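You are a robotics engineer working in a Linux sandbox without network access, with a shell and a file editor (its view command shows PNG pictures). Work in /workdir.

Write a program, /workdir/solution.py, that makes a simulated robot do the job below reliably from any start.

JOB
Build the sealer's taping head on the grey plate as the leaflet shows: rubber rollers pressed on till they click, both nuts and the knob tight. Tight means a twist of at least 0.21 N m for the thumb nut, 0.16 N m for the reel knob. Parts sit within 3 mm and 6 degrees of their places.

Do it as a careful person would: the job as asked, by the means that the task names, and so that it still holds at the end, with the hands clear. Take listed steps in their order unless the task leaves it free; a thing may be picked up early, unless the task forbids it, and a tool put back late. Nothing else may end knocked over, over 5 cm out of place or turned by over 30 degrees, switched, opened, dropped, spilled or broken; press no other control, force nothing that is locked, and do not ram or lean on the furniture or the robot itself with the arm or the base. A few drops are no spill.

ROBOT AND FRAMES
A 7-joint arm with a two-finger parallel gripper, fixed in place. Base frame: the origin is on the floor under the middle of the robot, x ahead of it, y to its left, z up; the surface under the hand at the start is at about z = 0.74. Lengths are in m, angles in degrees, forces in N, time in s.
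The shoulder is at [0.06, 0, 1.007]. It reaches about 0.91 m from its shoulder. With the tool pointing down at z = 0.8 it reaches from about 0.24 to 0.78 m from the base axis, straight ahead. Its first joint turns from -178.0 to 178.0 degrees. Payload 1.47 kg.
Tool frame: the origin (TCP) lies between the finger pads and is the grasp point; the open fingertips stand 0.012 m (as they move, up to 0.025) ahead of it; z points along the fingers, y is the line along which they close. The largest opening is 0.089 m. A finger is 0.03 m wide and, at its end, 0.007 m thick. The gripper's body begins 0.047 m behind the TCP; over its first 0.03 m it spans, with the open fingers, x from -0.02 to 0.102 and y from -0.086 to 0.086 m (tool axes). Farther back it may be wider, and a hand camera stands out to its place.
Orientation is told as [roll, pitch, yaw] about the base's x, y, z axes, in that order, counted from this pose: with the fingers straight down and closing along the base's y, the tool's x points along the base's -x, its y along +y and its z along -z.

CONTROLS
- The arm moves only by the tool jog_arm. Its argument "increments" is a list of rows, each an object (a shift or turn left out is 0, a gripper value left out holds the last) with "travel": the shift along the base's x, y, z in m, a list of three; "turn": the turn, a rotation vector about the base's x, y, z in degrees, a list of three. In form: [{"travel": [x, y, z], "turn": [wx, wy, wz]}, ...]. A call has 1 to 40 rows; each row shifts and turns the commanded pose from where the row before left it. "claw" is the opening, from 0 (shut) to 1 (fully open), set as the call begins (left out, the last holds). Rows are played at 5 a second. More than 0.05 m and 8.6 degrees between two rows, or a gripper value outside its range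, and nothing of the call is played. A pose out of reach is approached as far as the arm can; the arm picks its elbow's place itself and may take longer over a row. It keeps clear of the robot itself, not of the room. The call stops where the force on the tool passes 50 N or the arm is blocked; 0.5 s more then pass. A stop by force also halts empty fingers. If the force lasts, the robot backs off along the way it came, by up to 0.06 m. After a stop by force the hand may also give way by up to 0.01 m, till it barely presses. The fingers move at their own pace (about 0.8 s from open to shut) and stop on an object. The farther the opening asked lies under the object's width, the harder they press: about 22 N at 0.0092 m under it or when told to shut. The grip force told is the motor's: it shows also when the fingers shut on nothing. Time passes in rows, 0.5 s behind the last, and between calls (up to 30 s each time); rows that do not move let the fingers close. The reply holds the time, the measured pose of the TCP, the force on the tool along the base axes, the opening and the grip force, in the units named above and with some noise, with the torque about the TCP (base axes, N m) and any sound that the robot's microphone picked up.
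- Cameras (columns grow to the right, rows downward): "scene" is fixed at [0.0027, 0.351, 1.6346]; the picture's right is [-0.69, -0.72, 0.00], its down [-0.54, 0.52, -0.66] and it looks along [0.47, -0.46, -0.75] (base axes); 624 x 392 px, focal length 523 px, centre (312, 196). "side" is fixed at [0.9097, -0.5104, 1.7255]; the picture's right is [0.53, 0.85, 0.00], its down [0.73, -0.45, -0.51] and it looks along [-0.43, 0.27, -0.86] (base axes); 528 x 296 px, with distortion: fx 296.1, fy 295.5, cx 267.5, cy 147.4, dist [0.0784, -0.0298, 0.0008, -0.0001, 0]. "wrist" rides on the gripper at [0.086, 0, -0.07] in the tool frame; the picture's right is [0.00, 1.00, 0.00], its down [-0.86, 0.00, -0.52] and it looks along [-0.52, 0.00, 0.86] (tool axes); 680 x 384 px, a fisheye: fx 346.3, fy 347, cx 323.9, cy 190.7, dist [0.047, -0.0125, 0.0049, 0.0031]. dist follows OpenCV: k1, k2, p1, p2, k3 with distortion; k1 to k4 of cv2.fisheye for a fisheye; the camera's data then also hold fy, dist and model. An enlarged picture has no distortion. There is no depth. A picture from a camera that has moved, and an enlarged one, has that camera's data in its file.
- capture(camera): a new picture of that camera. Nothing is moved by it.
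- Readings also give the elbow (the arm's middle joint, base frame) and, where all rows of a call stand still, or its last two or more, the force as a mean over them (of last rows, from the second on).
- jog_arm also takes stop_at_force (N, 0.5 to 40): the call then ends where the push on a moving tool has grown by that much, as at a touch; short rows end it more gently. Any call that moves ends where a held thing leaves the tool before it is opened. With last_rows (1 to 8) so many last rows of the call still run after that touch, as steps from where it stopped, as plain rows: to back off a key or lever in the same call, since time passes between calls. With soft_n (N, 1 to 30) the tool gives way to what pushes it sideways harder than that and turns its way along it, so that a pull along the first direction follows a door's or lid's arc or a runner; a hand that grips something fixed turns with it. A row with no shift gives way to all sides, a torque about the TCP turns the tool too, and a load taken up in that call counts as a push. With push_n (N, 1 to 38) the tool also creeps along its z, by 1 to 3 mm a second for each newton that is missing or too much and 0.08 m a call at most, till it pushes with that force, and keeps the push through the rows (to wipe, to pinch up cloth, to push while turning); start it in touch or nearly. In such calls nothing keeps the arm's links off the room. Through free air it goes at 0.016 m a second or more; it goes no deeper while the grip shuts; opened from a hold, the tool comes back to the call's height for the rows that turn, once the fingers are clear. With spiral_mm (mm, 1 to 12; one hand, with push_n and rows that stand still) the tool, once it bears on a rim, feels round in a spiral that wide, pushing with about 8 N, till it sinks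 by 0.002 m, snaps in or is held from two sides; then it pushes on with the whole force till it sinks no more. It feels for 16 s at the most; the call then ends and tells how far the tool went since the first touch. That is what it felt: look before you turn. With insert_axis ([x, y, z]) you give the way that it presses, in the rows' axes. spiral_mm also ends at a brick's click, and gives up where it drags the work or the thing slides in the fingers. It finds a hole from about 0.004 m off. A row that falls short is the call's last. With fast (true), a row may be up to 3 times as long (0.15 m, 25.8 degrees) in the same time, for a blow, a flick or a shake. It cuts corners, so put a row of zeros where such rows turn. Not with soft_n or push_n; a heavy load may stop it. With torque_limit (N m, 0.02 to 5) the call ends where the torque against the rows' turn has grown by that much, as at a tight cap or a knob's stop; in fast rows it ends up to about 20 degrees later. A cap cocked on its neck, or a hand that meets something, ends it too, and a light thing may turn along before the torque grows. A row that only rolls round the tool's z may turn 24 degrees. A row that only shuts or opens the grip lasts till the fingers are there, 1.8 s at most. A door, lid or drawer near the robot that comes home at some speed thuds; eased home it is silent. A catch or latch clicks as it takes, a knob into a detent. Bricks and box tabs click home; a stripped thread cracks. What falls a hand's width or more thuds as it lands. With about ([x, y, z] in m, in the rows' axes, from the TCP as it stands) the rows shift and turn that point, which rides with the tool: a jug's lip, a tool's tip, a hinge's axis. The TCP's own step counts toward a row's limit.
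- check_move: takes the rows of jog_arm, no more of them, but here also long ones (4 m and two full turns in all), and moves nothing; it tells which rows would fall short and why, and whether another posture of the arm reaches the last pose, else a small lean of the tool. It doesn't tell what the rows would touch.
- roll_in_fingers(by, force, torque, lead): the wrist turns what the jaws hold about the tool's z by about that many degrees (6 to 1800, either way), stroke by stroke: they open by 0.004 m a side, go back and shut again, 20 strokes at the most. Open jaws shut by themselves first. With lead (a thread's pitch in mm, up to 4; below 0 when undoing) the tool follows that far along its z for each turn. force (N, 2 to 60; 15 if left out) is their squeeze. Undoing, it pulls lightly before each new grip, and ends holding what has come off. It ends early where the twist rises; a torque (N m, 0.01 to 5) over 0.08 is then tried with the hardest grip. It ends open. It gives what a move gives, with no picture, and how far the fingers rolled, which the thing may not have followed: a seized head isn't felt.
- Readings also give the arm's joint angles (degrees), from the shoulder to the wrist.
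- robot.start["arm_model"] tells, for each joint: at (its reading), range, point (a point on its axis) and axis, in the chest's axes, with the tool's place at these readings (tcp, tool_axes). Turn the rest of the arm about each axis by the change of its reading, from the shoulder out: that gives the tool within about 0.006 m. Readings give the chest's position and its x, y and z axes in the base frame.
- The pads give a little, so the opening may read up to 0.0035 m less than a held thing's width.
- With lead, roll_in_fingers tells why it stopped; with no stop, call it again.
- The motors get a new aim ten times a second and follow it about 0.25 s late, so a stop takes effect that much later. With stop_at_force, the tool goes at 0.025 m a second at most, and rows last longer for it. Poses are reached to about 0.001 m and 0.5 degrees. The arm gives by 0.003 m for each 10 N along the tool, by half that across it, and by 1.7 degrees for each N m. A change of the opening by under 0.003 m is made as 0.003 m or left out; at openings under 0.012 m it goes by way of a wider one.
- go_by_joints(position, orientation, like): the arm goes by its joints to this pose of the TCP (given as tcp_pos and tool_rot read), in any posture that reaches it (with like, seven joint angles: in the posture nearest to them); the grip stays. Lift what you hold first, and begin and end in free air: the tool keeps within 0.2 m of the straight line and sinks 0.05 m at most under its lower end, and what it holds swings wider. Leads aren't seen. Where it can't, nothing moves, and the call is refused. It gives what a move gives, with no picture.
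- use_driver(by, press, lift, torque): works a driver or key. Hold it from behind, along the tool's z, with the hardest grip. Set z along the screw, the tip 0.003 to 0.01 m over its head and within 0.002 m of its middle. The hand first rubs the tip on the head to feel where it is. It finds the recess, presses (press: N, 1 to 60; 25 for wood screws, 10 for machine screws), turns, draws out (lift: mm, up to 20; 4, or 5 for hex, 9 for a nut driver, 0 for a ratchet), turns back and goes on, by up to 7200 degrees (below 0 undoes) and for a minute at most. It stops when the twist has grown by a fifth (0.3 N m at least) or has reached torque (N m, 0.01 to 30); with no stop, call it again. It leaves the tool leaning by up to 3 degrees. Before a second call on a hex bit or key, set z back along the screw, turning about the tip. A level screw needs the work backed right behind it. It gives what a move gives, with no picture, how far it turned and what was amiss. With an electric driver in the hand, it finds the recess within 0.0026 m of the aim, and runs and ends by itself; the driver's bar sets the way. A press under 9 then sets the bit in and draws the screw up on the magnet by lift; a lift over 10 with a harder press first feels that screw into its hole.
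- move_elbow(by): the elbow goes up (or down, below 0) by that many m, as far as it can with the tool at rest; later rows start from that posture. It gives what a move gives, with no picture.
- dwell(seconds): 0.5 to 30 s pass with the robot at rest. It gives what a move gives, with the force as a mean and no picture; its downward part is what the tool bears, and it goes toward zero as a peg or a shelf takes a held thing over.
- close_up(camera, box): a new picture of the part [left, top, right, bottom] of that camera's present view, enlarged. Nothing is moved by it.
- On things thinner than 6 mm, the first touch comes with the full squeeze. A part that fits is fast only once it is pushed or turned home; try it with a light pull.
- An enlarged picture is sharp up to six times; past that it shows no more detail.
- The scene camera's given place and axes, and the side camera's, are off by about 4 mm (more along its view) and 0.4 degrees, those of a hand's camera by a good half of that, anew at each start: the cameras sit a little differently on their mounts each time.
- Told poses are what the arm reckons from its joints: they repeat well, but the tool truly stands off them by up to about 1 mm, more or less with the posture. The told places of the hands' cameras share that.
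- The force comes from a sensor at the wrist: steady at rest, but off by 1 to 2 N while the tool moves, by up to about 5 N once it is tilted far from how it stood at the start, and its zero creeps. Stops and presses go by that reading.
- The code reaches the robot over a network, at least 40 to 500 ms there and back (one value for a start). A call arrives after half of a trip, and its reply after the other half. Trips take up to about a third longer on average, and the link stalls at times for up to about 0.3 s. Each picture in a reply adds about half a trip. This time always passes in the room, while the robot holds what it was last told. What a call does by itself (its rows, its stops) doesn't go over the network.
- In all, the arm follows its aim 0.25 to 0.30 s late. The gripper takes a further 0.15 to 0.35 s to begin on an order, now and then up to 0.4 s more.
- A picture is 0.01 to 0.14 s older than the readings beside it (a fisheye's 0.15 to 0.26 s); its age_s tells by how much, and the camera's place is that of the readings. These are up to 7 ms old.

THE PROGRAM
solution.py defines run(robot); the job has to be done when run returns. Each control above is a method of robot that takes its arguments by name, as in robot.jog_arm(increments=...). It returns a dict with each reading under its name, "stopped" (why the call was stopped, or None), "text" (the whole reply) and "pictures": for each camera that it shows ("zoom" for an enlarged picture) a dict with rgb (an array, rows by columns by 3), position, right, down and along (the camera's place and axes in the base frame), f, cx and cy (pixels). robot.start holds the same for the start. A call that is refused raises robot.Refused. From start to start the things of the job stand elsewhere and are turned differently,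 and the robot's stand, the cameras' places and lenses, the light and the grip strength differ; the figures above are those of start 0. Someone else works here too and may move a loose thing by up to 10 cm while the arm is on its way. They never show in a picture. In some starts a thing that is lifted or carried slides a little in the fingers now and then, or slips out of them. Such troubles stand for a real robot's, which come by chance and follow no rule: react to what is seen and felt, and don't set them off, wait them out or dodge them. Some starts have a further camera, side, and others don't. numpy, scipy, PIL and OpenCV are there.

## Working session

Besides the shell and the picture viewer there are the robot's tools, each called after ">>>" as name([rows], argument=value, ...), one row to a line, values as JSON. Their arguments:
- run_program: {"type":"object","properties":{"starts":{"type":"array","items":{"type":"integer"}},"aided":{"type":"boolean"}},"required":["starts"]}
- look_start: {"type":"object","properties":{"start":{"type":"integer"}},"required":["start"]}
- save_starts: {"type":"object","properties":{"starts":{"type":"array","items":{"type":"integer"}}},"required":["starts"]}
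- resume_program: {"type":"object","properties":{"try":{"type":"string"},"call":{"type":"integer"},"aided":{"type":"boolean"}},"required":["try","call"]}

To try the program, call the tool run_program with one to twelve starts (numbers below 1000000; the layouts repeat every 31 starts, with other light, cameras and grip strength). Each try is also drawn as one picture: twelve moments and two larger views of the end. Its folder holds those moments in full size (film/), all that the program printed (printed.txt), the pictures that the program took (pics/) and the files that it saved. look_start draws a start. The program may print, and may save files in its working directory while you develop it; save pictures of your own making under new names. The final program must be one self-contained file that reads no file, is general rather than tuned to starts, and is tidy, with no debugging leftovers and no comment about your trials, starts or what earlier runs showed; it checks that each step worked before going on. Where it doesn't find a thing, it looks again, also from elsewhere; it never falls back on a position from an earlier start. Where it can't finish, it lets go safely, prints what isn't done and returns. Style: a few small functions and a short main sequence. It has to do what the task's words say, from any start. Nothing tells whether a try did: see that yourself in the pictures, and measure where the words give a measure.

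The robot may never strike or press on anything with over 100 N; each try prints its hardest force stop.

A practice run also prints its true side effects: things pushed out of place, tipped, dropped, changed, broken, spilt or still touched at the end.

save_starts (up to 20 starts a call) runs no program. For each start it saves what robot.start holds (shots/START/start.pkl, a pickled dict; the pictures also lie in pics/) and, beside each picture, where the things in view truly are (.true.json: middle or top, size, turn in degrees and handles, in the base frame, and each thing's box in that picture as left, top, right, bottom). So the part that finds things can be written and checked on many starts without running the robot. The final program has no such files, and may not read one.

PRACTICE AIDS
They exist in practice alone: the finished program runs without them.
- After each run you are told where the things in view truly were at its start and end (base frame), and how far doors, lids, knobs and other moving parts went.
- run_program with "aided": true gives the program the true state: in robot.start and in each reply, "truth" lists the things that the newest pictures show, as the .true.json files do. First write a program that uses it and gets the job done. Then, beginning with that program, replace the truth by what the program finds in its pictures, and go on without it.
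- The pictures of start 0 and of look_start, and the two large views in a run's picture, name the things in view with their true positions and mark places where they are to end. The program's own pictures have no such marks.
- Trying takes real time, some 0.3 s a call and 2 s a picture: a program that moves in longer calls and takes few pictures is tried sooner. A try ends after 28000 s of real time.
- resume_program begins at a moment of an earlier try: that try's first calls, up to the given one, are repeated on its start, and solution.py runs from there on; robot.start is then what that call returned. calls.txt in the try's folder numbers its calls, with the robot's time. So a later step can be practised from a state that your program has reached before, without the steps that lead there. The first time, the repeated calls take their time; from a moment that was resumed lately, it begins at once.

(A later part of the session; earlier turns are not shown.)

>>> run_program(starts=[124,126,127,128,129,130,131,133,134,135,136,137], aided=true)

```text
start 124: the program ran to its end; ended at 795 s after 449 calls; force stops 0; side effects: none; picture: runs/025_start124/film.png
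truly, at the start (base frame, m): taping head plate middle [0.472, -0.201, 0.784], turned -84.0 degrees; long swing arm middle [0.645, 0.169, 0.77], turned 117.0 degrees; short swing arm middle [0.327, 0.064, 0.77], turned 162.0 degrees; knurled roller middle [0.387, -0.001, 0.767], turned 75.0 degrees; guide roller middle [0.673, 0.007, 0.767], turned 72.0 degrees; spacer tube middle [0.429, 0.073, 0.769], turned 41.0 degrees; spacer tube middle [0.652, -0.111, 0.769], turned 155.0 degrees; wiping brush middle [0.614, -0.204, 0.764], turned 73.0 degrees; cover plate middle [0.3, -0.297, 0.748], turned 98.0 degrees; reel hub middle [0.542, -0.453, 0.772], turned -61.0 degrees; parcel tape roll middle [0.43, -0.648, 0.764], turned -97.0 degrees; rubber roller middle [0.526, 0.266, 0.757], turned 131.0 degrees; rubber roller middle [0.322, -0.116, 0.757], turned -54.0 degrees; thumb nut middle [0.691, -0.5, 0.747], turned -18.0 degrees; thumb nut middle [0.357, -0.486, 0.747], turned -112.0 degrees; reel knob middle [0.416, -0.533, 0.75], turned 74.0 degrees
truly, at the end (base frame, m): taping head plate middle [0.471, -0.201, 0.784], turned -84.0 degrees; long swing arm middle [0.458, -0.08, 0.782], turned 177.0 degrees; short swing arm middle [0.48, -0.196, 0.782], turned -161.0 degrees; knurled roller middle [0.507, -0.117, 0.779], turned -24.0 degrees; guide roller middle [0.511, -0.151, 0.779], turned -42.0 degrees; spacer tube middle [0.518, -0.219, 0.781], turned -118.0 degrees; spacer tube middle [0.5, -0.05, 0.781], turned -4.0 degrees; wiping brush middle [0.427, -0.141, 0.776], turned -84.0 degrees; cover plate middle [0.509, -0.134, 0.818], turned 96.0 degrees; reel hub middle [0.496, -0.304, 0.784], turned -84.0 degrees; parcel tape roll middle [0.497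, -0.305, 0.779], turned 15.0 degrees; rubber roller middle [0.413, -0.078, 0.784], turned -2.0 degrees; rubber roller middle [0.445, -0.209, 0.784], turned 79.0 degrees; thumb nut middle [0.518, -0.218, 0.829], turned -148.0 degrees; thumb nut middle [0.5, -0.049, 0.829], turned 136.0 degrees; reel knob middle [0.497, -0.304, 0.833], turned -55.0 degrees
the taping head is built

start 126: the program ran to its end; ended at 875 s after 524 calls; force stops 0; side effects: none; picture: runs/025_start126/film.png
truly, at the start (base frame, m): taping head plate middle [0.535, -0.02, 0.784], turned -90.0 degrees; long swing arm middle [0.434, 0.292, 0.77], turned -174.0 degrees; short swing arm middle [0.368, 0.36, 0.77], turned -160.0 degrees; knurled roller middle [0.397, 0.183, 0.767], turned 128.0 degrees; guide roller middle [0.588, 0.307, 0.775], turned -123.0 degrees; spacer tube middle [0.479, 0.24, 0.769], turned 52.0 degrees; spacer tube middle [0.696, -0.001, 0.769], turned -150.0 degrees; wiping brush middle [0.474, 0.181, 0.764], turned -80.0 degrees; cover plate middle [0.379, -0.055, 0.748], turned 114.0 degrees; reel hub middle [0.661, -0.272, 0.772], turned -67.0 degrees; parcel tape roll middle [0.671, -0.469, 0.764], turned -109.0 degrees; rubber roller middle [0.527, 0.451, 0.757], turned -161.0 degrees; rubber roller middle [0.7, 0.137, 0.757], turned 38.0 degrees; thumb nut middle [0.483, -0.233, 0.747], turned -31.0 degrees; thumb nut middle [0.394, -0.332, 0.747], turned -8.0 degrees; reel knob middle [0.503, -0.326, 0.75], turned -49.0 degrees
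truly, at the end (base frame, m): taping head plate middle [0.535, -0.02, 0.784], turned -90.0 degrees; long swing arm middle [0.535, 0.101, 0.782], turned 171.0 degrees; short swing arm middle [0.419, 0.441, 0.75], turned -156.0 degrees; knurled roller middle [0.397, 0.183, 0.767], turned 128.0 degrees; guide roller middle [0.588, 0.307, 0.775], turned -123.0 degrees; spacer tube middle [0.479, 0.24, 0.769], turned 52.0 degrees; spacer tube middle [0.696, -0.001, 0.769], turned -150.0 degrees; wiping brush middle [0.474, 0.181, 0.764], turned -80.0 degrees; cover plate middle [0.379, -0.055, 0.748], turned 114.0 degrees; reel hub middle [0.661, -0.272, 0.772], turned -67.0 degrees; parcel tape roll middle [0.671, -0.469, 0.764], turned -109.0 degrees; rubber roller middle [0.527, 0.451, 0.757], turned -161.0 degrees; rubber roller middle [0.7, 0.137, 0.757], turned 38.0 degrees; thumb nut middle [0.483, -0.233, 0.747], turned -31.0 degrees; thumb nut middle [0.394, -0.332, 0.747], turned -8.0 degrees; reel knob middle [0.503, -0.326, 0.75], turned -49.0 degrees
not done: short arm, knurled roller, guide roller, spacer, spacer, cover, nut, nut, red roller, black roller, brush, hub, tape, knob

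start 127: the program ran to its end; ended at 1066 s after 531 calls; force stops 0; side effects: none; picture: runs/025_start127/film.png
truly, at the start (base frame, m): taping head plate middle [0.488, -0.238, 0.784], turned -94.0 degrees; long swing arm middle [0.472, 0.309, 0.77], turned 37.0 degrees; short swing arm middle [0.295, 0.127, 0.77], turned -108.0 degrees; knurled roller middle [0.379, 0.019, 0.767], turned -10.0 degrees; guide roller middle [0.58, 0.042, 0.775], turned 117.0 degrees; spacer tube middle [0.442, 0.032, 0.769], turned 78.0 degrees; spacer tube middle [0.536, 0.236, 0.769], turned 174.0 degrees; wiping brush middle [0.631, -0.044, 0.764], turned 60.0 degrees; cover plate middle [0.325, -0.131, 0.748], turned -98.0 degrees; reel hub middle [0.485, -0.492, 0.772], turned 168.0 degrees; parcel tape roll middle [0.539, -0.69, 0.764], turned -24.0 degrees; rubber roller middle [0.365, 0.087, 0.757], turned 122.0 degrees; rubber roller middle [0.653, -0.148, 0.757], turned 27.0 degrees; thumb nut middle [0.412, -0.694, 0.747], turned 32.0 degrees; thumb nut middle [0.332, -0.454, 0.747], turned 6.0 degrees; reel knob middle [0.35, -0.579, 0.75], turned -125.0 degrees
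truly, at the end (base frame, m): taping head plate middle [0.486, -0.238, 0.784], turned -94.0 degrees; long swing arm middle [0.495, -0.118, 0.782], turned 167.0 degrees; short swing arm middle [0.496, -0.235, 0.782], turned -171.0 degrees; knurled roller middle [0.537, -0.161, 0.779], turned -135.0 degrees; guide roller middle [0.535, -0.195, 0.779], turned -7.0 degrees; spacer tube middle [0.542, -0.094, 0.781], turned -31.0 degrees; spacer tube middle [0.53, -0.263, 0.781], turned 65.0 degrees; wiping brush middle [0.453, -0.173, 0.776], turned -94.0 degrees; cover plate middle [0.536, -0.178, 0.818], turned -94.0 degrees; reel hub middle [0.494, -0.345, 0.784], turned 176.0 degrees; parcel tape roll middle [0.495, -0.345, 0.779], turned -92.0 degrees; rubber roller middle [0.45, -0.108, 0.784], turned 168.0 degrees; rubber roller middle [0.46, -0.241, 0.784], turned -15.0 degrees; thumb nut middle [0.53, -0.263, 0.829], turned -92.0 degrees; thumb nut middle [0.541, -0.094, 0.829], turned -113.0 degrees; reel knob middle [0.494, -0.344, 0.833], turned 111.0 degrees
the taping head is built

start 128: the program ran to its end; ended at 980 s after 495 calls; force stops 0; side effects: none; picture: runs/025_start128/film.png
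truly, at the start (base frame, m): taping head plate middle [0.493, -0.208, 0.784], turned -94.0 degrees; long swing arm middle [0.432, 0.256, 0.77], turned 52.0 degrees; short swing arm middle [0.322, -0.146, 0.77], turned 138.0 degrees; knurled roller middle [0.614, -0.138, 0.767], turned -123.0 degrees; guide roller middle [0.643, 0.028, 0.767], turned -44.0 degrees; spacer tube middle [0.533, 0.264, 0.769], turned 134.0 degrees; spacer tube middle [0.438, 0.009, 0.769], turned -178.0 degrees; wiping brush middle [0.707, 0.132, 0.764], turned 23.0 degrees; cover plate middle [0.31, -0.311, 0.748], turned -81.0 degrees; reel hub middle [0.482, -0.457, 0.772], turned 56.0 degrees; parcel tape roll middle [0.587, -0.611, 0.764], turned 113.0 degrees; rubber roller middle [0.364, 0.048, 0.757], turned 67.0 degrees; rubber roller middle [0.41, 0.145, 0.757], turned -34.0 degrees; thumb nut middle [0.359, -0.507, 0.747], turned 153.0 degrees; thumb nut middle [0.362, -0.6, 0.747], turned -64.0 degrees; reel knob middle [0.468, -0.628, 0.75], turned 127.0 degrees
truly, at the end (base frame, m): taping head plate middle [0.492, -0.208, 0.784], turned -93.0 degrees; long swing arm middle [0.499, -0.087, 0.782], turned 168.0 degrees; short swing arm middle [0.501, -0.204, 0.782], turned -171.0 degrees; knurled roller middle [0.542, -0.13, 0.779], turned 159.0 degrees; guide roller middle [0.539, -0.165, 0.779], turned -168.0 degrees; spacer tube middle [0.536, -0.233, 0.781], turned 25.0 degrees; spacer tube middle [0.545, -0.063, 0.781], turned 74.0 degrees; wiping brush middle [0.458, -0.142, 0.776], turned -94.0 degrees; cover plate middle [0.541, -0.147, 0.818], turned -93.0 degrees; reel hub middle [0.501, -0.314, 0.784], turned 86.0 degrees; parcel tape roll middle [0.502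, -0.315, 0.779], turned -58.0 degrees; rubber roller middle [0.454, -0.078, 0.784], turned -11.0 degrees; rubber roller middle [0.465, -0.21, 0.784], turned 159.0 degrees; thumb nut middle [0.545, -0.063, 0.829], turned 38.0 degrees; thumb nut middle [0.535, -0.232, 0.829], turned 172.0 degrees; reel knob middle [0.501, -0.313, 0.833], turned 4.0 degrees
the taping head is built

start 129: the program ran to its end; ended at 1228 s after 602 calls; force stops 0; side effects: none; picture: runs/025_start129/film.png
truly, at the start (base frame, m): taping head plate middle [0.555, 0.32, 0.784], turned -44.0 degrees; long swing arm middle [0.292, 0.406, 0.77], turned -32.0 degrees; short swing arm middle [0.179, 0.39, 0.77], turned -24.0 degrees; knurled roller middle [0.569, 0.483, 0.767], turned -178.0 degrees; guide roller middle [0.199, 0.615, 0.767], turned 14.0 degrees; spacer tube middle [0.608, 0.457, 0.769], turned 145.0 degrees; spacer tube middle [0.34, 0.337, 0.769], turned 26.0 degrees; wiping brush middle [0.282, 0.325, 0.764], turned -52.0 degrees; cover plate middle [0.462, 0.166, 0.748], turned -9.0 degrees; reel hub middle [0.727, 0.108, 0.772], turned -173.0 degrees; parcel tape roll middle [0.928, 0.115, 0.764], turned -55.0 degrees; rubber roller middle [0.209, 0.504, 0.757], turned 103.0 degrees; rubber roller middle [0.361, 0.63, 0.765], turned -80.0 degrees; thumb nut middle [0.813, -0.025, 0.747], turned 80.0 degrees; thumb nut middle [0.621, -0.041, 0.747], turned 58.0 degrees; reel knob middle [0.89, -0.047, 0.75], turned -147.0 degrees
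truly, at the end (base frame, m): taping head plate middle [0.554, 0.32, 0.784], turned -43.0 degrees; long swing arm middle [0.466, 0.403, 0.782], turned -142.0 degrees; short swing arm middle [0.558, 0.329, 0.782], turned -121.0 degrees; knurled roller middle [0.527, 0.408, 0.779], turned 154.0 degrees; guide roller middle [0.552, 0.384, 0.779], turned -105.0 degrees; spacer tube middle [0.478, 0.454, 0.781], turned -119.0 degrees; spacer tube middle [0.601, 0.338, 0.781], turned -32.0 degrees; wiping brush middle [0.482, 0.336, 0.776], turned -43.0 degrees; cover plate middle [0.539, 0.396, 0.818], turned -43.0 degrees; reel hub middle [0.641, 0.258, 0.784], turned -134.0 degrees; parcel tape roll middle [0.641, 0.257, 0.779], turned -151.0 degrees; rubber roller middle [0.43, 0.375, 0.784], turned -130.0 degrees; rubber roller middle [0.539, 0.298, 0.784], turned -151.0 degrees; thumb nut middle [0.601, 0.337, 0.829], turned -53.0 degrees; thumb nut middle [0.478, 0.454, 0.829], turned -44.0 degrees; reel knob middle [0.641, 0.258, 0.833], turned 90.0 degrees
the taping head is built

start 130: the program ran to its end; ended at 1011 s after 488 calls; force stops 0; side effects: none; picture: runs/025_start130/film.png
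truly, at the start (base frame, m): taping head plate middle [0.431, -0.21, 0.784], turned -91.0 degrees; long swing arm middle [0.296, 0.092, 0.77], turned -58.0 degrees; short swing arm middle [0.282, 0.3, 0.77], turned 44.0 degrees; knurled roller middle [0.582, -0.01, 0.767], turned -130.0 degrees; guide roller middle [0.409, 0.265, 0.767], turned -67.0 degrees; spacer tube middle [0.371, 0.043, 0.769], turned 104.0 degrees; spacer tube middle [0.573, -0.245, 0.769], turned -145.0 degrees; wiping brush middle [0.275, -0.049, 0.764], turned 17.0 degrees; cover plate middle [0.297, -0.21, 0.748], turned -85.0 degrees; reel hub middle [0.451, -0.474, 0.772], turned -130.0 degrees; parcel tape roll middle [0.423, -0.648, 0.764], turned -113.0 degrees; rubber roller middle [0.503, 0.132, 0.765], turned -70.0 degrees; rubber roller middle [0.607, 0.091, 0.757], turned 123.0 degrees; thumb nut middle [0.551, -0.321, 0.747], turned -153.0 degrees; thumb nut middle [0.298, -0.515, 0.747], turned 98.0 degrees; reel knob middle [0.275, -0.402, 0.75], turned -41.0 degrees
truly, at the end (base frame, m): taping head plate middle [0.431, -0.21, 0.784], turned -90.0 degrees; long swing arm middle [0.432, -0.089, 0.782], turned 171.0 degrees; short swing arm middle [0.441, -0.206, 0.782], turned -168.0 degrees; knurled roller middle [0.477, -0.13, 0.779], turned 155.0 degrees; guide roller middle [0.476, -0.164, 0.779], turned 172.0 degrees; spacer tube middle [0.476, -0.232, 0.781], turned -67.0 degrees; spacer tube middle [0.478, -0.063, 0.781], turned 50.0 degrees; wiping brush middle [0.394, -0.145, 0.776], turned -91.0 degrees; cover plate middle [0.477, -0.147, 0.818], turned -91.0 degrees; reel hub middle [0.445, -0.314, 0.784], turned -91.0 degrees; parcel tape roll middle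 [0.445, -0.314, 0.779], turned 5.0 degrees; rubber roller middle [0.387, -0.081, 0.784], turned -23.0 degrees; rubber roller middle [0.404, -0.214, 0.784], turned 164.0 degrees; thumb nut middle [0.477, -0.062, 0.829], turned 119.0 degrees; thumb nut middle [0.476, -0.232, 0.829], turned -26.0 degrees; reel knob middle [0.445, -0.315, 0.833], turned -161.0 degrees
the taping head is built

start 131: the program ran to its end; ended at 1102 s after 489 calls; force stops 0; side effects: none; picture: runs/025_start131/film.png
truly, at the start (base frame, m): taping head plate middle [0.445, 0.257, 0.784], turned -44.0 degrees; long swing arm middle [0.092, 0.646, 0.77], turned -135.0 degrees; short swing arm middle [0.267, 0.393, 0.77], turned -121.0 degrees; knurled roller middle [0.165, 0.4, 0.767], turned 105.0 degrees; guide roller middle [0.203, 0.483, 0.767], turned 92.0 degrees; spacer tube middle [0.111, 0.417, 0.769], turned 81.0 degrees; spacer tube middle [0.283, 0.706, 0.769], turned 133.0 degrees; wiping brush middle [0.355, 0.678, 0.764], turned -73.0 degrees; cover plate middle [0.373, 0.117, 0.748], turned -33.0 degrees; reel hub middle [0.725, 0.157, 0.772], turned -116.0 degrees; parcel tape roll middle [0.845, 0.002, 0.764], turned -137.0 degrees; rubber roller middle [0.453, 0.443, 0.757], turned -30.0 degrees; rubber roller middle [0.554, 0.352, 0.757], turned 50.0 degrees; thumb nut middle [0.634, 0.268, 0.747], turned 35.0 degrees; thumb nut middle [0.768, -0.112, 0.747], turned 71.0 degrees; reel knob middle [0.682, 0.004, 0.75], turned -148.0 degrees
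truly, at the end (base frame, m): taping head plate middle [0.444, 0.255, 0.784], turned -44.0 degrees; long swing arm middle [0.357, 0.34, 0.782], turned -144.0 degrees; short swing arm middle [0.447, 0.265, 0.782], turned -122.0 degrees; knurled roller middle [0.418, 0.343, 0.779], turned -15.0 degrees; guide roller middle [0.442, 0.32, 0.779], turned -27.0 degrees; spacer tube middle [0.37, 0.391, 0.781], turned 97.0 degrees; spacer tube middle [0.491, 0.272, 0.781], turned 13.0 degrees; wiping brush middle [0.372, 0.273, 0.776], turned -44.0 degrees; cover plate middle [0.43, 0.332, 0.818], turned -44.0 degrees; reel hub middle [0.529, 0.192, 0.784], turned -134.0 degrees; parcel tape roll middle [0.529, 0.192, 0.779], turned 117.0 degrees; rubber roller middle [0.32, 0.313, 0.784], turned 73.0 degrees; rubber roller middle [0.428, 0.233, 0.784], turned -154.0 degrees; thumb nut middle [0.369, 0.391, 0.829], turned -70.0 degrees; thumb nut middle [0.491, 0.272, 0.829], turned -65.0 degrees; reel knob middle [0.529, 0.192, 0.833], turned 77.0 degrees
the taping head is built

start 133: the program ran to its end; ended at 1343 s after 814 calls; force stops 0; side effects: none; picture: runs/025_start133/film.png
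truly, at the start (base frame, m): taping head plate middle [0.542, 0.195, 0.784], turned -48.0 degrees; long swing arm middle [0.281, 0.295, 0.77], turned 16.0 degrees; short swing arm middle [0.147, 0.501, 0.77], turned -136.0 degrees; knurled roller middle [0.397, 0.58, 0.751], turned -43.0 degrees; guide roller middle [0.308, 0.496, 0.775], turned 69.0 degrees; spacer tube middle [0.28, 0.634, 0.769], turned -140.0 degrees; spacer tube middle [0.612, 0.324, 0.769], turned 38.0 degrees; wiping brush middle [0.206, 0.348, 0.764], turned -61.0 degrees; cover plate middle [0.438, 0.116, 0.748], turned -46.0 degrees; reel hub middle [0.814, 0.09, 0.772], turned 145.0 degrees; parcel tape roll middle [0.758, -0.056, 0.764], turned 20.0 degrees; rubber roller middle [0.537, 0.489, 0.757], turned 132.0 degrees; rubber roller middle [0.288, 0.174, 0.757], turned -53.0 degrees; thumb nut middle [0.667, -0.125, 0.747], turned 34.0 degrees; thumb nut middle [0.87, -0.17, 0.747], turned -11.0 degrees; reel knob middle [0.598, -0.052, 0.75], turned 71.0 degrees
truly, at the end (base frame, m): taping head plate middle [0.542, 0.195, 0.784], turned -48.0 degrees; long swing arm middle [0.461, 0.286, 0.782], turned -147.0 degrees; short swing arm middle [0.546, 0.204, 0.782], turned -126.0 degrees; knurled roller middle [0.522, 0.285, 0.779], turned -142.0 degrees; guide roller middle [0.545, 0.259, 0.779], turned -9.0 degrees; spacer tube middle [0.591, 0.208, 0.781], turned 157.0 degrees; spacer tube middle [0.477, 0.336, 0.781], turned -160.0 degrees; wiping brush middle [0.472, 0.217, 0.776], turned -48.0 degrees; cover plate middle [0.534, 0.273, 0.818], turned -48.0 degrees; reel hub middle [0.623, 0.127, 0.784], turned 132.0 degrees; parcel tape roll middle [0.622, 0.127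, 0.779], turned -176.0 degrees; rubber roller middle [0.423, 0.261, 0.784], turned -162.0 degrees; rubber roller middle [0.525, 0.174, 0.784], turned -135.0 degrees; thumb nut middle [0.477, 0.335, 0.829], turned -95.0 degrees; thumb nut middle [0.59, 0.209, 0.829], turned -133.0 degrees; reel knob middle [0.623, 0.127, 0.833], turned -67.0 degrees
the taping head is built

start 134: the program ran to its end; ended at 773 s after 439 calls; force stops 0; side effects: none; picture: runs/025_start134/film.png
truly, at the start (base frame, m): taping head plate middle [0.43, -0.347, 0.784], turned -90.0 degrees; long swing arm middle [0.615, 0.148, 0.77], turned 64.0 degrees; short swing arm middle [0.3, 0.07, 0.77], turned -82.0 degrees; knurled roller middle [0.48, 0.155, 0.767], turned 136.0 degrees; guide roller middle [0.551, -0.307, 0.767], turned 20.0 degrees; spacer tube middle [0.317, -0.026, 0.769], turned 107.0 degrees; spacer tube middle [0.628, -0.212, 0.769], turned 57.0 degrees; wiping brush middle [0.355, 0.027, 0.764], turned -69.0 degrees; cover plate middle [0.272, -0.164, 0.748], turned 81.0 degrees; reel hub middle [0.593, -0.419, 0.772], turned 95.0 degrees; parcel tape roll middle [0.503, -0.695, 0.764], turned 154.0 degrees; rubber roller middle [0.429, -0.131, 0.757], turned 90.0 degrees; rubber roller middle [0.687, 0.045, 0.757], turned 162.0 degrees; thumb nut middle [0.294, -0.439, 0.747], turned -16.0 degrees; thumb nut middle [0.278, -0.382, 0.747], turned -121.0 degrees; reel knob middle [0.327, -0.631, 0.75], turned 179.0 degrees
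truly, at the end (base frame, m): taping head plate middle [0.429, -0.347, 0.784], turned -89.0 degrees; long swing arm middle [0.428, -0.227, 0.782], turned 172.0 degrees; short swing arm middle [0.439, -0.343, 0.782], turned -165.0 degrees; knurled roller middle [0.474, -0.266, 0.779], turned 32.0 degrees; guide roller middle [0.474, -0.301, 0.779], turned -99.0 degrees; spacer tube middle [0.474, -0.369, 0.781], turned 2.0 degrees; spacer tube middle [0.473, -0.199, 0.781], turned -107.0 degrees; wiping brush middle [0.391, -0.284, 0.776], turned -90.0 degrees; cover plate middle [0.474, -0.284, 0.818], turned 90.0 degrees; reel hub middle [0.445, -0.452, 0.784], turned 90.0 degrees; parcel tape roll middle [0.445, -0.452, 0.779], turned -88.0 degrees; rubber roller middle [0.383, -0.22, 0.784], turned 125.0 degrees; rubber roller middle [0.403, -0.353, 0.784], turned 148.0 degrees; thumb nut middle [0.474, -0.369, 0.829], turned -136.0 degrees; thumb nut middle [0.473, -0.199, 0.829], turned 118.0 degrees; reel knob middle [0.445, -0.452, 0.833], turned 45.0 degrees
the taping head is built

start 135: the program did not end by itself; ended at 54 s after 45 calls; force stops 0; side effects: none; picture: runs/025_start135/film.png
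truly, at the start (base frame, m): taping head plate middle [0.538, -0.127, 0.784], turned -85.0 degrees; long swing arm middle [0.354, 0.322, 0.77], turned 5.0 degrees; short swing arm middle [0.394, 0.242, 0.77], turned -128.0 degrees; knurled roller middle [0.288, 0.071, 0.767], turned 110.0 degrees; guide roller middle [0.441, 0.187, 0.75], turned -87.0 degrees; spacer tube middle [0.407, 0.052, 0.769], turned 88.0 degrees; spacer tube middle [0.505, 0.061, 0.754], turned 174.0 degrees; wiping brush middle [0.353, 0.06, 0.764], turned -42.0 degrees; cover plate middle [0.362, -0.167, 0.748], turned 90.0 degrees; reel hub middle [0.587, -0.394, 0.772], turned -95.0 degrees; parcel tape roll middle [0.603, -0.523, 0.764], turned 90.0 degrees; rubber roller middle [0.654, 0.126, 0.757], turned -149.0 degrees; rubber roller middle [0.67, 0.305, 0.757], turned -110.0 degrees; thumb nut middle [0.378, -0.472, 0.747], turned -106.0 degrees; thumb nut middle [0.498, -0.365, 0.747], turned -166.0 degrees; reel knob middle [0.436, -0.582, 0.75], turned -75.0 degrees
truly, at the end (base frame, m): taping head plate middle [0.538, -0.127, 0.784], turned -85.0 degrees; long swing arm middle [0.354, 0.322, 0.77], turned 5.0 degrees; short swing arm middle [0.394, 0.242, 0.77], turned -128.0 degrees; knurled roller middle [0.288, 0.071, 0.767], turned 110.0 degrees; guide roller middle [0.441, 0.187, 0.75], turned -87.0 degrees; spacer tube middle [0.407, 0.052, 0.769], turned 88.0 degrees; spacer tube middle [0.505, 0.061, 0.754], turned 174.0 degrees; wiping brush middle [0.353, 0.06, 0.764], turned -42.0 degrees; cover plate middle [0.362, -0.167, 0.748], turned 90.0 degrees; reel hub middle [0.587, -0.394, 0.772], turned -95.0 degrees; parcel tape roll middle [0.603, -0.523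, 0.764], turned 90.0 degrees; rubber roller middle [0.654, 0.126, 0.757], turned -149.0 degrees; rubber roller middle [0.67, 0.305, 0.757], turned -110.0 degrees; thumb nut middle [0.378, -0.472, 0.747], turned -106.0 degrees; thumb nut middle [0.498, -0.365, 0.747], turned -166.0 degrees; reel knob middle [0.436, -0.582, 0.75], turned -75.0 degrees

start 136: the program ran to its end; ended at 871 s after 477 calls; force stops 0; side effects: none; picture: runs/025_start136/film.png
truly, at the start (base frame, m): taping head plate middle [0.467, -0.247, 0.784], turned -86.0 degrees; long swing arm middle [0.431, 0.186, 0.77], turned -74.0 degrees; short swing arm middle [0.322, 0.063, 0.77], turned 173.0 degrees; knurled roller middle [0.678, 0.082, 0.767], turned -135.0 degrees; guide roller middle [0.635, -0.139, 0.767], turned 95.0 degrees; spacer tube middle [0.525, 0.092, 0.777], turned 68.0 degrees; spacer tube middle [0.361, 0.19, 0.769], turned -123.0 degrees; wiping brush middle [0.384, -0.013, 0.764], turned 3.0 degrees; cover plate middle [0.313, -0.184, 0.748], turned -74.0 degrees; reel hub middle [0.506, -0.517, 0.772], turned 160.0 degrees; parcel tape roll middle [0.465, -0.669, 0.764], turned 145.0 degrees; rubber roller middle [0.675, 0.199, 0.757], turned -11.0 degrees; rubber roller middle [0.637, -0.307, 0.757], turned 78.0 degrees; thumb nut middle [0.316, -0.386, 0.747], turned 75.0 degrees; thumb nut middle [0.588, -0.669, 0.747], turned 157.0 degrees; reel knob middle [0.394, -0.538, 0.75], turned 39.0 degrees
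truly, at the end (base frame, m): taping head plate middle [0.466, -0.247, 0.784], turned -85.0 degrees; long swing arm middle [0.456, -0.127, 0.782], turned 176.0 degrees; short swing arm middle [0.475, -0.242, 0.782], turned -163.0 degrees; knurled roller middle [0.505, -0.164, 0.779], turned 125.0 degrees; guide roller middle [0.507, -0.198, 0.779], turned -19.0 degrees; spacer tube middle [0.499, -0.096, 0.781], turned -92.0 degrees; spacer tube middle [0.513, -0.265, 0.781], turned 78.0 degrees; wiping brush middle [0.424, -0.187, 0.776], turned -85.0 degrees; cover plate middle [0.506, -0.182, 0.818], turned -85.0 degrees; reel hub middle [0.49, -0.351, 0.784], turned -176.0 degrees; parcel tape roll middle [0.491, -0.351, 0.779], turned -90.0 degrees; rubber roller middle [0.411, -0.124, 0.784], turned 175.0 degrees; rubber roller middle [0.44, -0.254, 0.784], turned -6.0 degrees; thumb nut middle [0.499, -0.096, 0.829], turned -41.0 degrees; thumb nut middle [0.513, -0.265, 0.829], turned 41.0 degrees; reel knob middle [0.49, -0.351, 0.833], turned -91.0 degrees
the taping head is built

start 137: the program ran to its end; ended at 1156 s after 500 calls; force stops 0; side effects: none; picture: runs/025_start137/film.png
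truly, at the start (base frame, m): taping head plate middle [0.433, -0.095, 0.784], turned -88.0 degrees; long swing arm middle [0.696, 0.115, 0.77], turned -136.0 degrees; short swing arm middle [0.523, 0.388, 0.77], turned -138.0 degrees; knurled roller middle [0.616, -0.117, 0.767], turned -152.0 degrees; guide roller middle [0.514, 0.117, 0.775], turned -13.0 degrees; spacer tube middle [0.291, 0.242, 0.769], turned 126.0 degrees; spacer tube middle [0.341, 0.278, 0.769], turned 74.0 degrees; wiping brush middle [0.372, 0.158, 0.764], turned 7.0 degrees; cover plate middle [0.273, -0.191, 0.748], turned 78.0 degrees; reel hub middle [0.481, -0.384, 0.772], turned 133.0 degrees; parcel tape roll middle [0.618, -0.544, 0.764], turned -24.0 degrees; rubber roller middle [0.279, 0.031, 0.757], turned 77.0 degrees; rubber roller middle [0.691, 0.232, 0.757], turned 150.0 degrees; thumb nut middle [0.568, -0.284, 0.747], turned -116.0 degrees; thumb nut middle [0.331, -0.574, 0.747], turned 61.0 degrees; reel knob middle [0.453, -0.511, 0.75], turned -24.0 degrees
truly, at the end (base frame, m): taping head plate middle [0.433, -0.095, 0.784], turned -88.0 degrees; long swing arm middle [0.428, 0.026, 0.782], turned 173.0 degrees; short swing arm middle [0.442, -0.09, 0.782], turned -165.0 degrees; knurled roller middle [0.474, -0.013, 0.779], turned 90.0 degrees; guide roller middle [0.476, -0.047, 0.779], turned -131.0 degrees; spacer tube middle [0.472, 0.055, 0.781], turned 173.0 degrees; spacer tube middle [0.479, -0.115, 0.781], turned -29.0 degrees; wiping brush middle [0.393, -0.032, 0.776], turned -87.0 degrees; cover plate middle [0.475, -0.029, 0.818], turned 92.0 degrees; reel hub middle [0.452, -0.199, 0.784], turned -178.0 degrees; parcel tape roll middle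 [0.453, -0.2, 0.779], turned 101.0 degrees; rubber roller middle [0.383, 0.032, 0.784], turned -177.0 degrees; rubber roller middle [0.407, -0.099, 0.784], turned 165.0 degrees; thumb nut middle [0.471, 0.055, 0.829], turned 157.0 degrees; thumb nut middle [0.478, -0.115, 0.829], turned -58.0 degrees; reel knob middle [0.452, -0.199, 0.833], turned -157.0 degrees
the taping head is built
```

```bash
cd /workdir; ls; cat build.sh; cat br.sh; cat sh.sh; wc -l v_*.py m_*.py t_*.py; ls runs | tail -30; nproc; free -g
```

```text
base.py
br.sh
build.sh
dims.py
geo.py
m_act.py
m_arm.py
m_bench.py
m_plan.py
off.py
old1
pics
runs
sh.sh
shots
solution.py
start0
t_aid.py
t_common.py
t_e1.py
t_e2.py
t_e3.py
t_e4.py
t_e5.py
t_e6.py
t_e7.py
t_log.py
t_skip.py
t_survey.py
tmp
tools.py
v_core.py
v_find.py
v_fit.py
v_parts.py
v_search.py
#!/bin/bash
cd /workdir; cat v_core.py v_parts.py v_fit.py v_find.py v_search.py m_arm.py m_plan.py m_bench.py m_act.py "$@" > solution.py; python3 -c "import ast;ast.parse(open('solution.py').read())"
#!/bin/bash
# troubles only
for d in "$@"; do echo "== $d $(grep -c TAKE $d/log.txt) takes, $(grep -c 's10 \|s8 ' $d/log.txt) stops, $(grep END $d/log.txt | cut -c1-40)"; ./sh.sh $d | awk '/STEP/{k=$3" "$4} /!!|REFUSED|locate|Error|seat.*(None|TRUE)/{print substr($0,1,150) " <" k ">"}'; done
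#!/bin/bash
# compact log
sed -e "s/  */ /g; s/\[ /[/g; s/ \]/]/g; s/-0\. /0 /g; s/\. / /g; s/\.\]/]/g; s/array//g; s/the force on the tool changed.*//; s/; the commanded.*//; s/ *$//" "$1/log.txt"
    121 v_core.py
     86 v_find.py
    131 v_fit.py
     51 v_parts.py
    140 v_search.py
    252 m_act.py
    143 m_arm.py
    154 m_bench.py
    152 m_plan.py
     18 t_aid.py
      8 t_common.py
     77 t_e1.py
     20 t_e2.py
      6 t_e3.py
     76 t_e4.py
     15 t_e5.py
     21 t_e6.py
     23 t_e7.py
    109 t_log.py
      6 t_skip.py
      7 t_survey.py
   1616 total
015_start68
015_start70
015_start71
015_start73
015_start77
015_start81
016_start0
017_start0
018_start101
018_start104
018_start108
018_start94
019_start101
020_start94
021_start94
022_start94
023_start101
024_start101
025_start124
025_start126
025_start127
025_start128
025_start129
025_start130
025_start131
025_start133
025_start134
025_start135
025_start136
025_start137
2
               total        used        free      shared  buff/cache   available
Mem:               3           0           2           0           0           3
Swap:              0           0           0
```

```bash
cd /workdir; ./br.sh runs/025_* 2>&1 | cut -c1-220 | head -150
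```

```text
== runs/025_start124 18 takes, 11 stops,  448 END wall 1127
 45 locate plate True [(1.84, ([474.8, -196.8, 749.6]), 0), (1.24, ([478.1, -231.8, 749.6]), 0)] TRUE [-0.9 -2.4 -0.9] tilt 0/0 <>
 58 locate brush True [(1.45, ([612.8, -204 , 764.2]), 0), (0.8, ([617.1, -186.4, 764.2]), 0)] <>
 229 seat nut 5.7 0.76 TRUE [-2.2 0.9 6.7] tilt 0/0 <nut clock>
 269 seat nut 7.5 0.74 TRUE [1.2 0.3 6.7] tilt 0/0 <nut clock>
 281 REFUSED go_by_joints it found no way there; nothing moved <red roller>
 447 seat knob 8.1 0.52 TRUE [0.9 0 7.1] tilt 0/0 <knob clock>
 448 !! the taping head is built <knob clock>
== runs/025_start126 11 takes, 0 stops,  524 END wall 1237
 90 !! trouble: stopped in row 5: the held thing left the tool <short arm>
 106 locate short arm False [(1.01, ([310.6, 537.7, 757.1]), 0), (1.01, ([426.4, 407.1, 757.1]), 0)] <short arm>
 148 locate short arm False [(1.04, ([783.7, 57.2, 769.1]), 0), (1.03, ([765.4, -259 , 769.1]), 0)] <short arm>
 184 locate short arm False [(1.04, ([764.9, -264.4, 765.1]), 0), (1.03, ([445.2, 413.2, 757.1]), 0)] <short arm>
 184 !! trouble: no short arm is to be seen <short arm>
 224 locate short arm True [(1.11, ([767 , -255.7, 765.1]), 0), (1.08, ([427.8, 406.9, 757.1]), 0)] TRUE [-348.7 689.1 -27.6] tilt 92/0 <short arm>
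 240 locate short arm True [(1.14, ([493 , 106.6, 769.1]), 0), (1.06, ([765 , -255.6, 769.1]), 0)] TRUE [-81.6 335.7 -31.6] tilt 92/0 <short arm>
 240 !! trouble: the short arm is not where it was <short arm>
 260 locate short arm True [(1.06, ([784.1, -92.5, 769.1]), 0), (1.04, ([426.5, 407.8, 757.1]), 0)] TRUE [-366.8 526 -31.6] tilt 92/0 <short arm>
 260 !! trouble: the short arm is not where it was <short arm>
 277 locate short arm True [(1.12, ([766.4, -260.4, 765.1]), 0), (1.03, ([793.1, 75.6, 761.1]), 0)] TRUE [-348 693.8 -27.6] tilt 92/0 <short arm>
 277 !! trouble: the short arm is not where it was <short arm>
 294 locate short arm True [(1.07, ([784.6, 66.1, 769.1]), 0), (1.05, ([785.1, 50.2, 769.1]), 0)] TRUE [-363.6 382.3 -31.7] tilt 92/0 <short arm>
 294 !! trouble: the short arm is not where it was <short arm>
 311 locate short arm True [(1.08, ([786.9, 77.4, 769.1]), 0), (1.06, ([784.5, 50.5, 769.1]), 0)] TRUE [-367.2 371.2 -31.7] tilt 92/0 <short arm>
 311 !! trouble: the short arm is not where it was <short arm>
 328 locate short arm True [(1.12, ([787 , 77.2, 769.1]), 0), (1.07, ([780.9, 53.1, 769.1]), 0)] TRUE [-367.3 371.4 -31.7] tilt 92/0 <short arm>
 328 !! trouble: the short arm is not where it was <short arm>
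 345 locate short arm False [(1.01, ([782.8, -90.2, 769.1]), 0), (0.95, ([863.8, -305.3, 757.1]), 0)] <short arm>
 345 !! trouble: the short arm is not where it was <short arm>
 388 locate short arm True [(1.32, ([832.6, -314.1, 757.1]), 0), (1.01, ([351.2, -6.6, 761.1]), 0)] TRUE [-406.2 753.4 -19.6] tilt 92/0 <short arm>
 400 locate short arm False [(1.03, ([461 , -81.6, 769.1]), 0), (0.99, ([492.3, 107.4, 769.1]), 0)] <short arm>
 400 !! trouble: there is no room to take the short arm <short arm>
 437 locate short arm False [(1.04, ([782.7, -89.5, 769.1]), 0), (1.0, ([436.2, 410.1, 757.1]), 0)] <short arm>
 476 locate short arm True [(1.31, ([828.7, -309.2, 757.1]), 0), (1.04, ([780.8, 43.5, 769.1]), 0)] TRUE [-402.3 748.5 -19.6] tilt 92/0 <short arm>
 476 !! trouble: no short arm is to be seen <short arm>
 489 locate short arm True [(1.12, ([763.4, -266.3, 769.1]), 0), (1.07, ([779.8, 50.7, 769.1]), 0)] TRUE [-345.2 699.7 -31.6] tilt 92/0 <short arm>
 489 !! trouble: there is no room to take the short arm <short arm>
 506 locate short arm True [(1.08, ([782.2, 51.5, 765.1]), 0), (1.07, ([785.9, 73.4, 769.1]), 0)] TRUE [-365 382.1 -27.7] tilt 92/0 <short arm>
 506 !! trouble: the short arm is not where it was <short arm>
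 523 locate short arm True [(1.05, ([781.4, 52.8, 769.1]), 0), (1.04, ([784.6, -81.3, 769.1]), 0)] TRUE [-364.3 380.8 -31.6] tilt 92/0 <short arm>
 523 !! trouble: the short arm is not where it was <short arm>
 524 !! not done: short arm, knurled roller, guide roller, spacer, spacer, cover, nut, nut, red roller, black roller, brush, hub, tape, knob <short arm>
== runs/025_start127 22 takes, 10 stops,  531 END wall 1549
 222 !! trouble: the arm fell short <nut clock>
 223 !! trouble: the arm fell short <nut clock>
 251 seat nut 7.5 0.67 TRUE [0.3 0.6 7] tilt 0/0 <nut clock>
 290 seat nut 7.3 0.72 TRUE [0.5 -0.2 6.6] tilt 0/0 <nut clock>
 473 !! trouble: stopped in row 5: the held thing left the tool <tape clock>
 489 locate tape True [(2.61, ([697.1, 114.4, 764]), 0), (1.08, ([685.2, 103.3, 764]), 0)] <tape clock>
 530 seat knob 7.5 0.57 TRUE [0.2 0.3 6.8] tilt 0/0 <knob clock>
 531 !! the taping head is built <knob clock>
== runs/025_start128 20 takes, 8 stops,  491 END wall 1346
 202 locate cover True [(2.16, ([345.8, -250.4, 744.6]), 0), (1.82, ([348.2, -268.4, 744.7]), 0)] <cover clock>
 202 !! trouble: the cover is not where it was <cover clock>
 243 seat nut 8.6 0.71 TRUE [0.5 0.2 6.9] tilt 0/0 <nut clock>
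 264 seat nut 8.2 0.73 TRUE [1.5 -0.8 6.5] tilt 0/0 <nut clock>
 277 REFUSED go_by_joints it found no way there; nothing moved <red roller>
 281 REFUSED go_by_joints it found no way there; nothing moved <red roller>
 285 REFUSED go_by_joints it found no way there; nothing moved <red roller>
 290 !! trouble: the arm fell short <red roller>
 291 !! trouble: the arm fell short <red roller>
 291 REFUSED go_by_joints it found no way there; nothing moved <red roller>
 296 !! trouble: the arm fell short <red roller>
 297 !! trouble: the arm fell short <red roller>
 490 seat knob 8.3 0.62 TRUE [1.3 0.3 6.8] tilt 0/0 <knob clock>
 491 !! the taping head is built <knob clock>
== runs/025_start129 24 takes, 4 stops,  602 END wall 1620
 46 locate tape True [(2.63, ([927.1, 112.8, 764]), 0), (1.16, ([910.5, 113 , 764.1]), 0)] TRUE [0.9 2.2 -0] tilt 0/0 <>
 197 !! trouble: the held thing left the tool <cover clock>
 210 locate cover True [(2.19, ([493.7, 228.2, 744.7]), 0), (1.99, ([505.7, 216.6, 756.7]), 0)] <cover clock>
 225 locate cover True [(2.33, ([493.4, 228.1, 744.7]), 0), (2.01, ([505.4, 216.5, 756.6]), 0)] <cover clock>
 225 !! trouble: there is no room to take the cover <cover clock>
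 241 locate cover True [(2.32, ([493.6, 228.8, 748.7]), 0), (1.93, ([505.7, 215.8, 748.7]), 0)] TRUE [0.4 0.2 -4.1] tilt 0/0 <cover clock>
 241 !! trouble: there is no room to take the cover <cover clock>
 257 locate cover True [(2.29, ([494.1, 228.8, 752.6]), 0), (1.97, ([485.8, 237.5, 752.6]), 0)] TRUE [-0.1 0.3 -8.1] tilt 0/0 <cover clock>
 257 !! trouble: there is no room to take the cover <cover clock>
 296 !! trouble: the arm fell short <nut clock>
 297 !! trouble: the arm fell short <nut clock>
 325 seat nut 7.9 0.68 TRUE [-0.4 1.6 6.8] tilt 0/0 <nut clock>
 364 seat nut 7.6 0.68 TRUE [1.9 0.6 6.6] tilt 0/0 <nut clock>
 490 !! trouble: stopped in row 5: the held thing left the tool <hub clock>
 503 locate hub True [(2.12, ([748.4, 69 , 758.2]), 0), (0.79, ([733.3, 63.6, 758.2]), 0)] <hub clock>
 601 seat knob 8.7 0.58 TRUE [1 0.3 7] tilt 0/0 <knob clock>
 602 !! the taping head is built <knob clock>
== runs/025_start130 19 takes, 17 stops,  487 END wall 1322
 217 !! trouble: the nut sits askew in the fingers <nut clock>
 246 seat nut 7.8 0.74 TRUE [-0.4 -0.2 6.9] tilt 0/0 <nut clock>
 267 seat nut 7.3 0.73 TRUE [0.4 -0.6 6.5] tilt 0/0 <nut clock>
 279 REFUSED go_by_joints it found no way there; nothing moved <red roller>
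 486 seat knob 7.1 0.59 TRUE [0.2 -0.6 6.8] tilt 0/0 <knob clock>
 487 !! the taping head is built <knob clock>
== runs/025_start131 22 takes, 6 stops,  489 END wall 1461
 33 locate plate True [(1.9, ([444 , 263.9, 749.6]), 0), (1.32, ([419.3, 287.3, 749.6]), 0)] TRUE [1.7 -4.4 -0.9] tilt 0/0 <>
 46 locate red roller True [(2.06, ([453.6, 442.8, 756.7]), 88), (1.15, ([431.8, 415.1, 767.9]), 89)] TRUE [-0.6 0.2 0.3] tilt 90/88 <>
 46 locate black roller True [(2.25, ([555 , 351.6, 753.9]), 89), (1.31, ([351 , 674.4, 756.9]), 89)] TRUE [-1 0.4 3.1] tilt 90/89 <>
 225 seat nut 6.7 0.69 TRUE [-1 0.1 6.8] tilt 0/0 <nut clock>
 245 locate nut True [(1.82, ([723.3, -138.5, 748.6]), 0), (0.31, ([717.4, -154.2, 748.6]), 0)] <nut clock>
 245 !! trouble: the nut is not where it was <nut clock>
 267 seat nut 6.7 0.73 TRUE [0.9 -0.8 6.5] tilt 0/0 <nut clock>
 488 seat knob 8.3 0.54 TRUE [0.5 -0.2 6.8] tilt 0/0 <knob clock>
 489 !! the taping head is built <knob clock>
== runs/025_start133 27 takes, 5 stops,  813 END wall 1649
 33 locate plate True [(1.81, ([540.6, 200.6, 749.6]), 0), (1.13, ([528.2, 214.4, 749.6]), 0)] TRUE [2.3 -3.3 -0.9] tilt 0/0 <>
 46 locate black roller True [(1.23, ([305 , 180 , 756.8]), 86), (1.21, ([599.1, -56.8, 757.3]), 83)] TRUE [-17 -6 0.2] tilt 90/86 <>
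 46 locate brush False [(0.91, ([221 , 355 , 764.2]), 0), (0.85, ([218.6, 353.6, 764.2]), 0)] <>
 46 locate spacer True [(1.5, ([613.2, 325.4, 769]), 0), (1.4, ([-28.5, 496.1, 748]), 86)] <>
 117 REFUSED go_by_joints it found no way there; nothing moved <knurled roller>
 248 seat nut 7.9 0.73 TRUE [0.2 0.1 7.1] tilt 0/0 <nut clock>
 288 seat nut 6.9 0.76 TRUE [0.3 -0.3 6.4] tilt 0/0 <nut clock>
 324 locate red roller True [(2.53, ([226.1, 614.2, 765.1]), 0), (0.91, ([225.4, 611 , 757.2]), 90)] <red roller>
 324 locate brush False [(0.94, ([219.7, 362.4, 764.2]), 0), (0.89, ([219.3, 356.4, 764.2]), 0)] <red roller>
 324 !! trouble: the red roller is not where it was <red roller>
 374 locate black roller True [(1.24, ([306.3, 181.5, 758.4]), 86), (0.92, ([292.2, 167.8, 755.1]), 87)] TRUE [-18.3 -7.5 -1.4] tilt 90/86 <black roller>
 374 locate brush False [(0.92, ([220.4, 354.6, 764.2]), 0), (0.84, ([221 , 355.3, 764.2]), 0)] <black roller>
 374 !! trouble: the black roller is not where it was <black roller>
 401 locate black roller False [(0.83, ([504.6, 205.5, 769.2]), 82), (0.7, ([764.8, -46.5, 756.9]), 90)] <black roller>
 401 locate brush False [(0.9, ([219.2, 356.3, 764.2]), 0), (0.89, ([220.3, 356.6, 764.2]), 0)] <black roller>
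 401 !! trouble: the black roller is not where it was <black roller>
 435 locate black roller False [(0.79, ([528.7, 239.2, 768.7]), 85), (0.79, ([498.7, 202.3, 769.1]), 84)] <black roller>
 435 locate brush True [(1.3, ([207.4, 348.4, 764.2]), 0), (0.72, ([219.3, 354.7, 764.2]), 0)] <black roller>
 468 locate black roller False [(0.9, ([517.9, 210.5, 768.8]), 90), (0.8, ([561.3, 168.7, 768.9]), 90)] <black roller>
 468 !! trouble: no black roller is to be seen <black roller>
 502 locate black roller True [(1.17, ([305.3, 180.4, 757.1]), 86), (0.94, ([292.4, 168.5, 755.5]), 89)] TRUE [-17.3 -6.4 -0.1] tilt 90/86 <black roller>
 528 locate black roller False [(0.82, ([502.9, 203.5, 769]), 83), (0.82, ([520.8, 228 , 769]), 83)] <black roller>
 528 !! trouble: the black roller is not where it was <black roller>
 562 locate black roller False [(0.81, ([527.5, 238.2, 769.5]), 85), (0.68, ([293.4, 158.2, 756.2]), 89)] <black roller>
 595 locate black roller False [(1.05, ([521.2, 227.7, 767.8]), 84), (0.86, ([505.8, 206.8, 767.9]), 83)] <black roller>
 595 !! trouble: no black roller is to be seen <black roller>
 629 locate black roller True [(1.47, ([289.2, 173.6, 754.3]), 89), (1.22, ([299.5, 173.8, 756.8]), 86)] TRUE [-1.2 0.4 2.7] tilt 90/89 <black roller>
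 783 !! trouble: the knob sits askew in the fingers <knob clock>
 812 seat knob 7.4 0.57 TRUE [0.9 0.1 6.6] tilt 0/0 <knob clock>
 813 !! the taping head is built <knob clock>
== runs/025_start134 18 takes, 6 stops,  438 END wall 1101
 219 seat nut 7.1 0.71 TRUE [0.5 -0.1 6.8] tilt 0/0 <nut clock>
 240 seat nut 8.4 0.70 TRUE [2.2 -0.1 6.6] tilt 0/0 <nut clock>
 251 REFUSED go_by_joints it found no way there; nothing moved <red roller>
 437 seat knob 8.0 0.53 TRUE [1.1 -0.1 7] tilt 0/0 <knob clock>
 438 !! the taping head is built <knob clock>
== runs/025_start135 0 takes, 0 stops, 
== runs/025_start136 20 takes, 11 stops,  475 END wall 1186
 45 locate plate True [(2.28, ([471.2, -245.3, 749.6]), 0), (1.52, ([473.8, -279.2, 749.6]), 0)] TRUE [-2.2 -0.1 -0.9] tilt 0/0 <>
 219 seat nut 5.9 0.72 TRUE [-1.1 0.7 6.9] tilt 0/0 <nut clock>
 231 REFUSED go_by_joints it found no way there; nothing moved <nut clock>
 264 seat nut 8.2 0.76 TRUE [1.4 0.2 6.6] tilt 0/0 <nut clock>
 275 REFUSED go_by_joints it found no way there; nothing moved <red roller>
 474 seat knob 7.6 0.51 TRUE [0.7 -0.3 7] tilt 0/0 <knob clock>
 475 !! the taping head is built <knob clock>
== runs/025_start137 20 takes, 18 stops,  500 END wall 1490
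 45 locate plate True [(1.78, ([437.3, -86.5, 749.6]), 0), (1.23, ([438.7, -120.5, 749.6]), 0)] TRUE [-2.1 -7 -0.8] tilt 0/0 <>
 267 seat nut 7.6 0.68 TRUE [-0.1 0.7 6.8] tilt 0/0 <nut clock>
```

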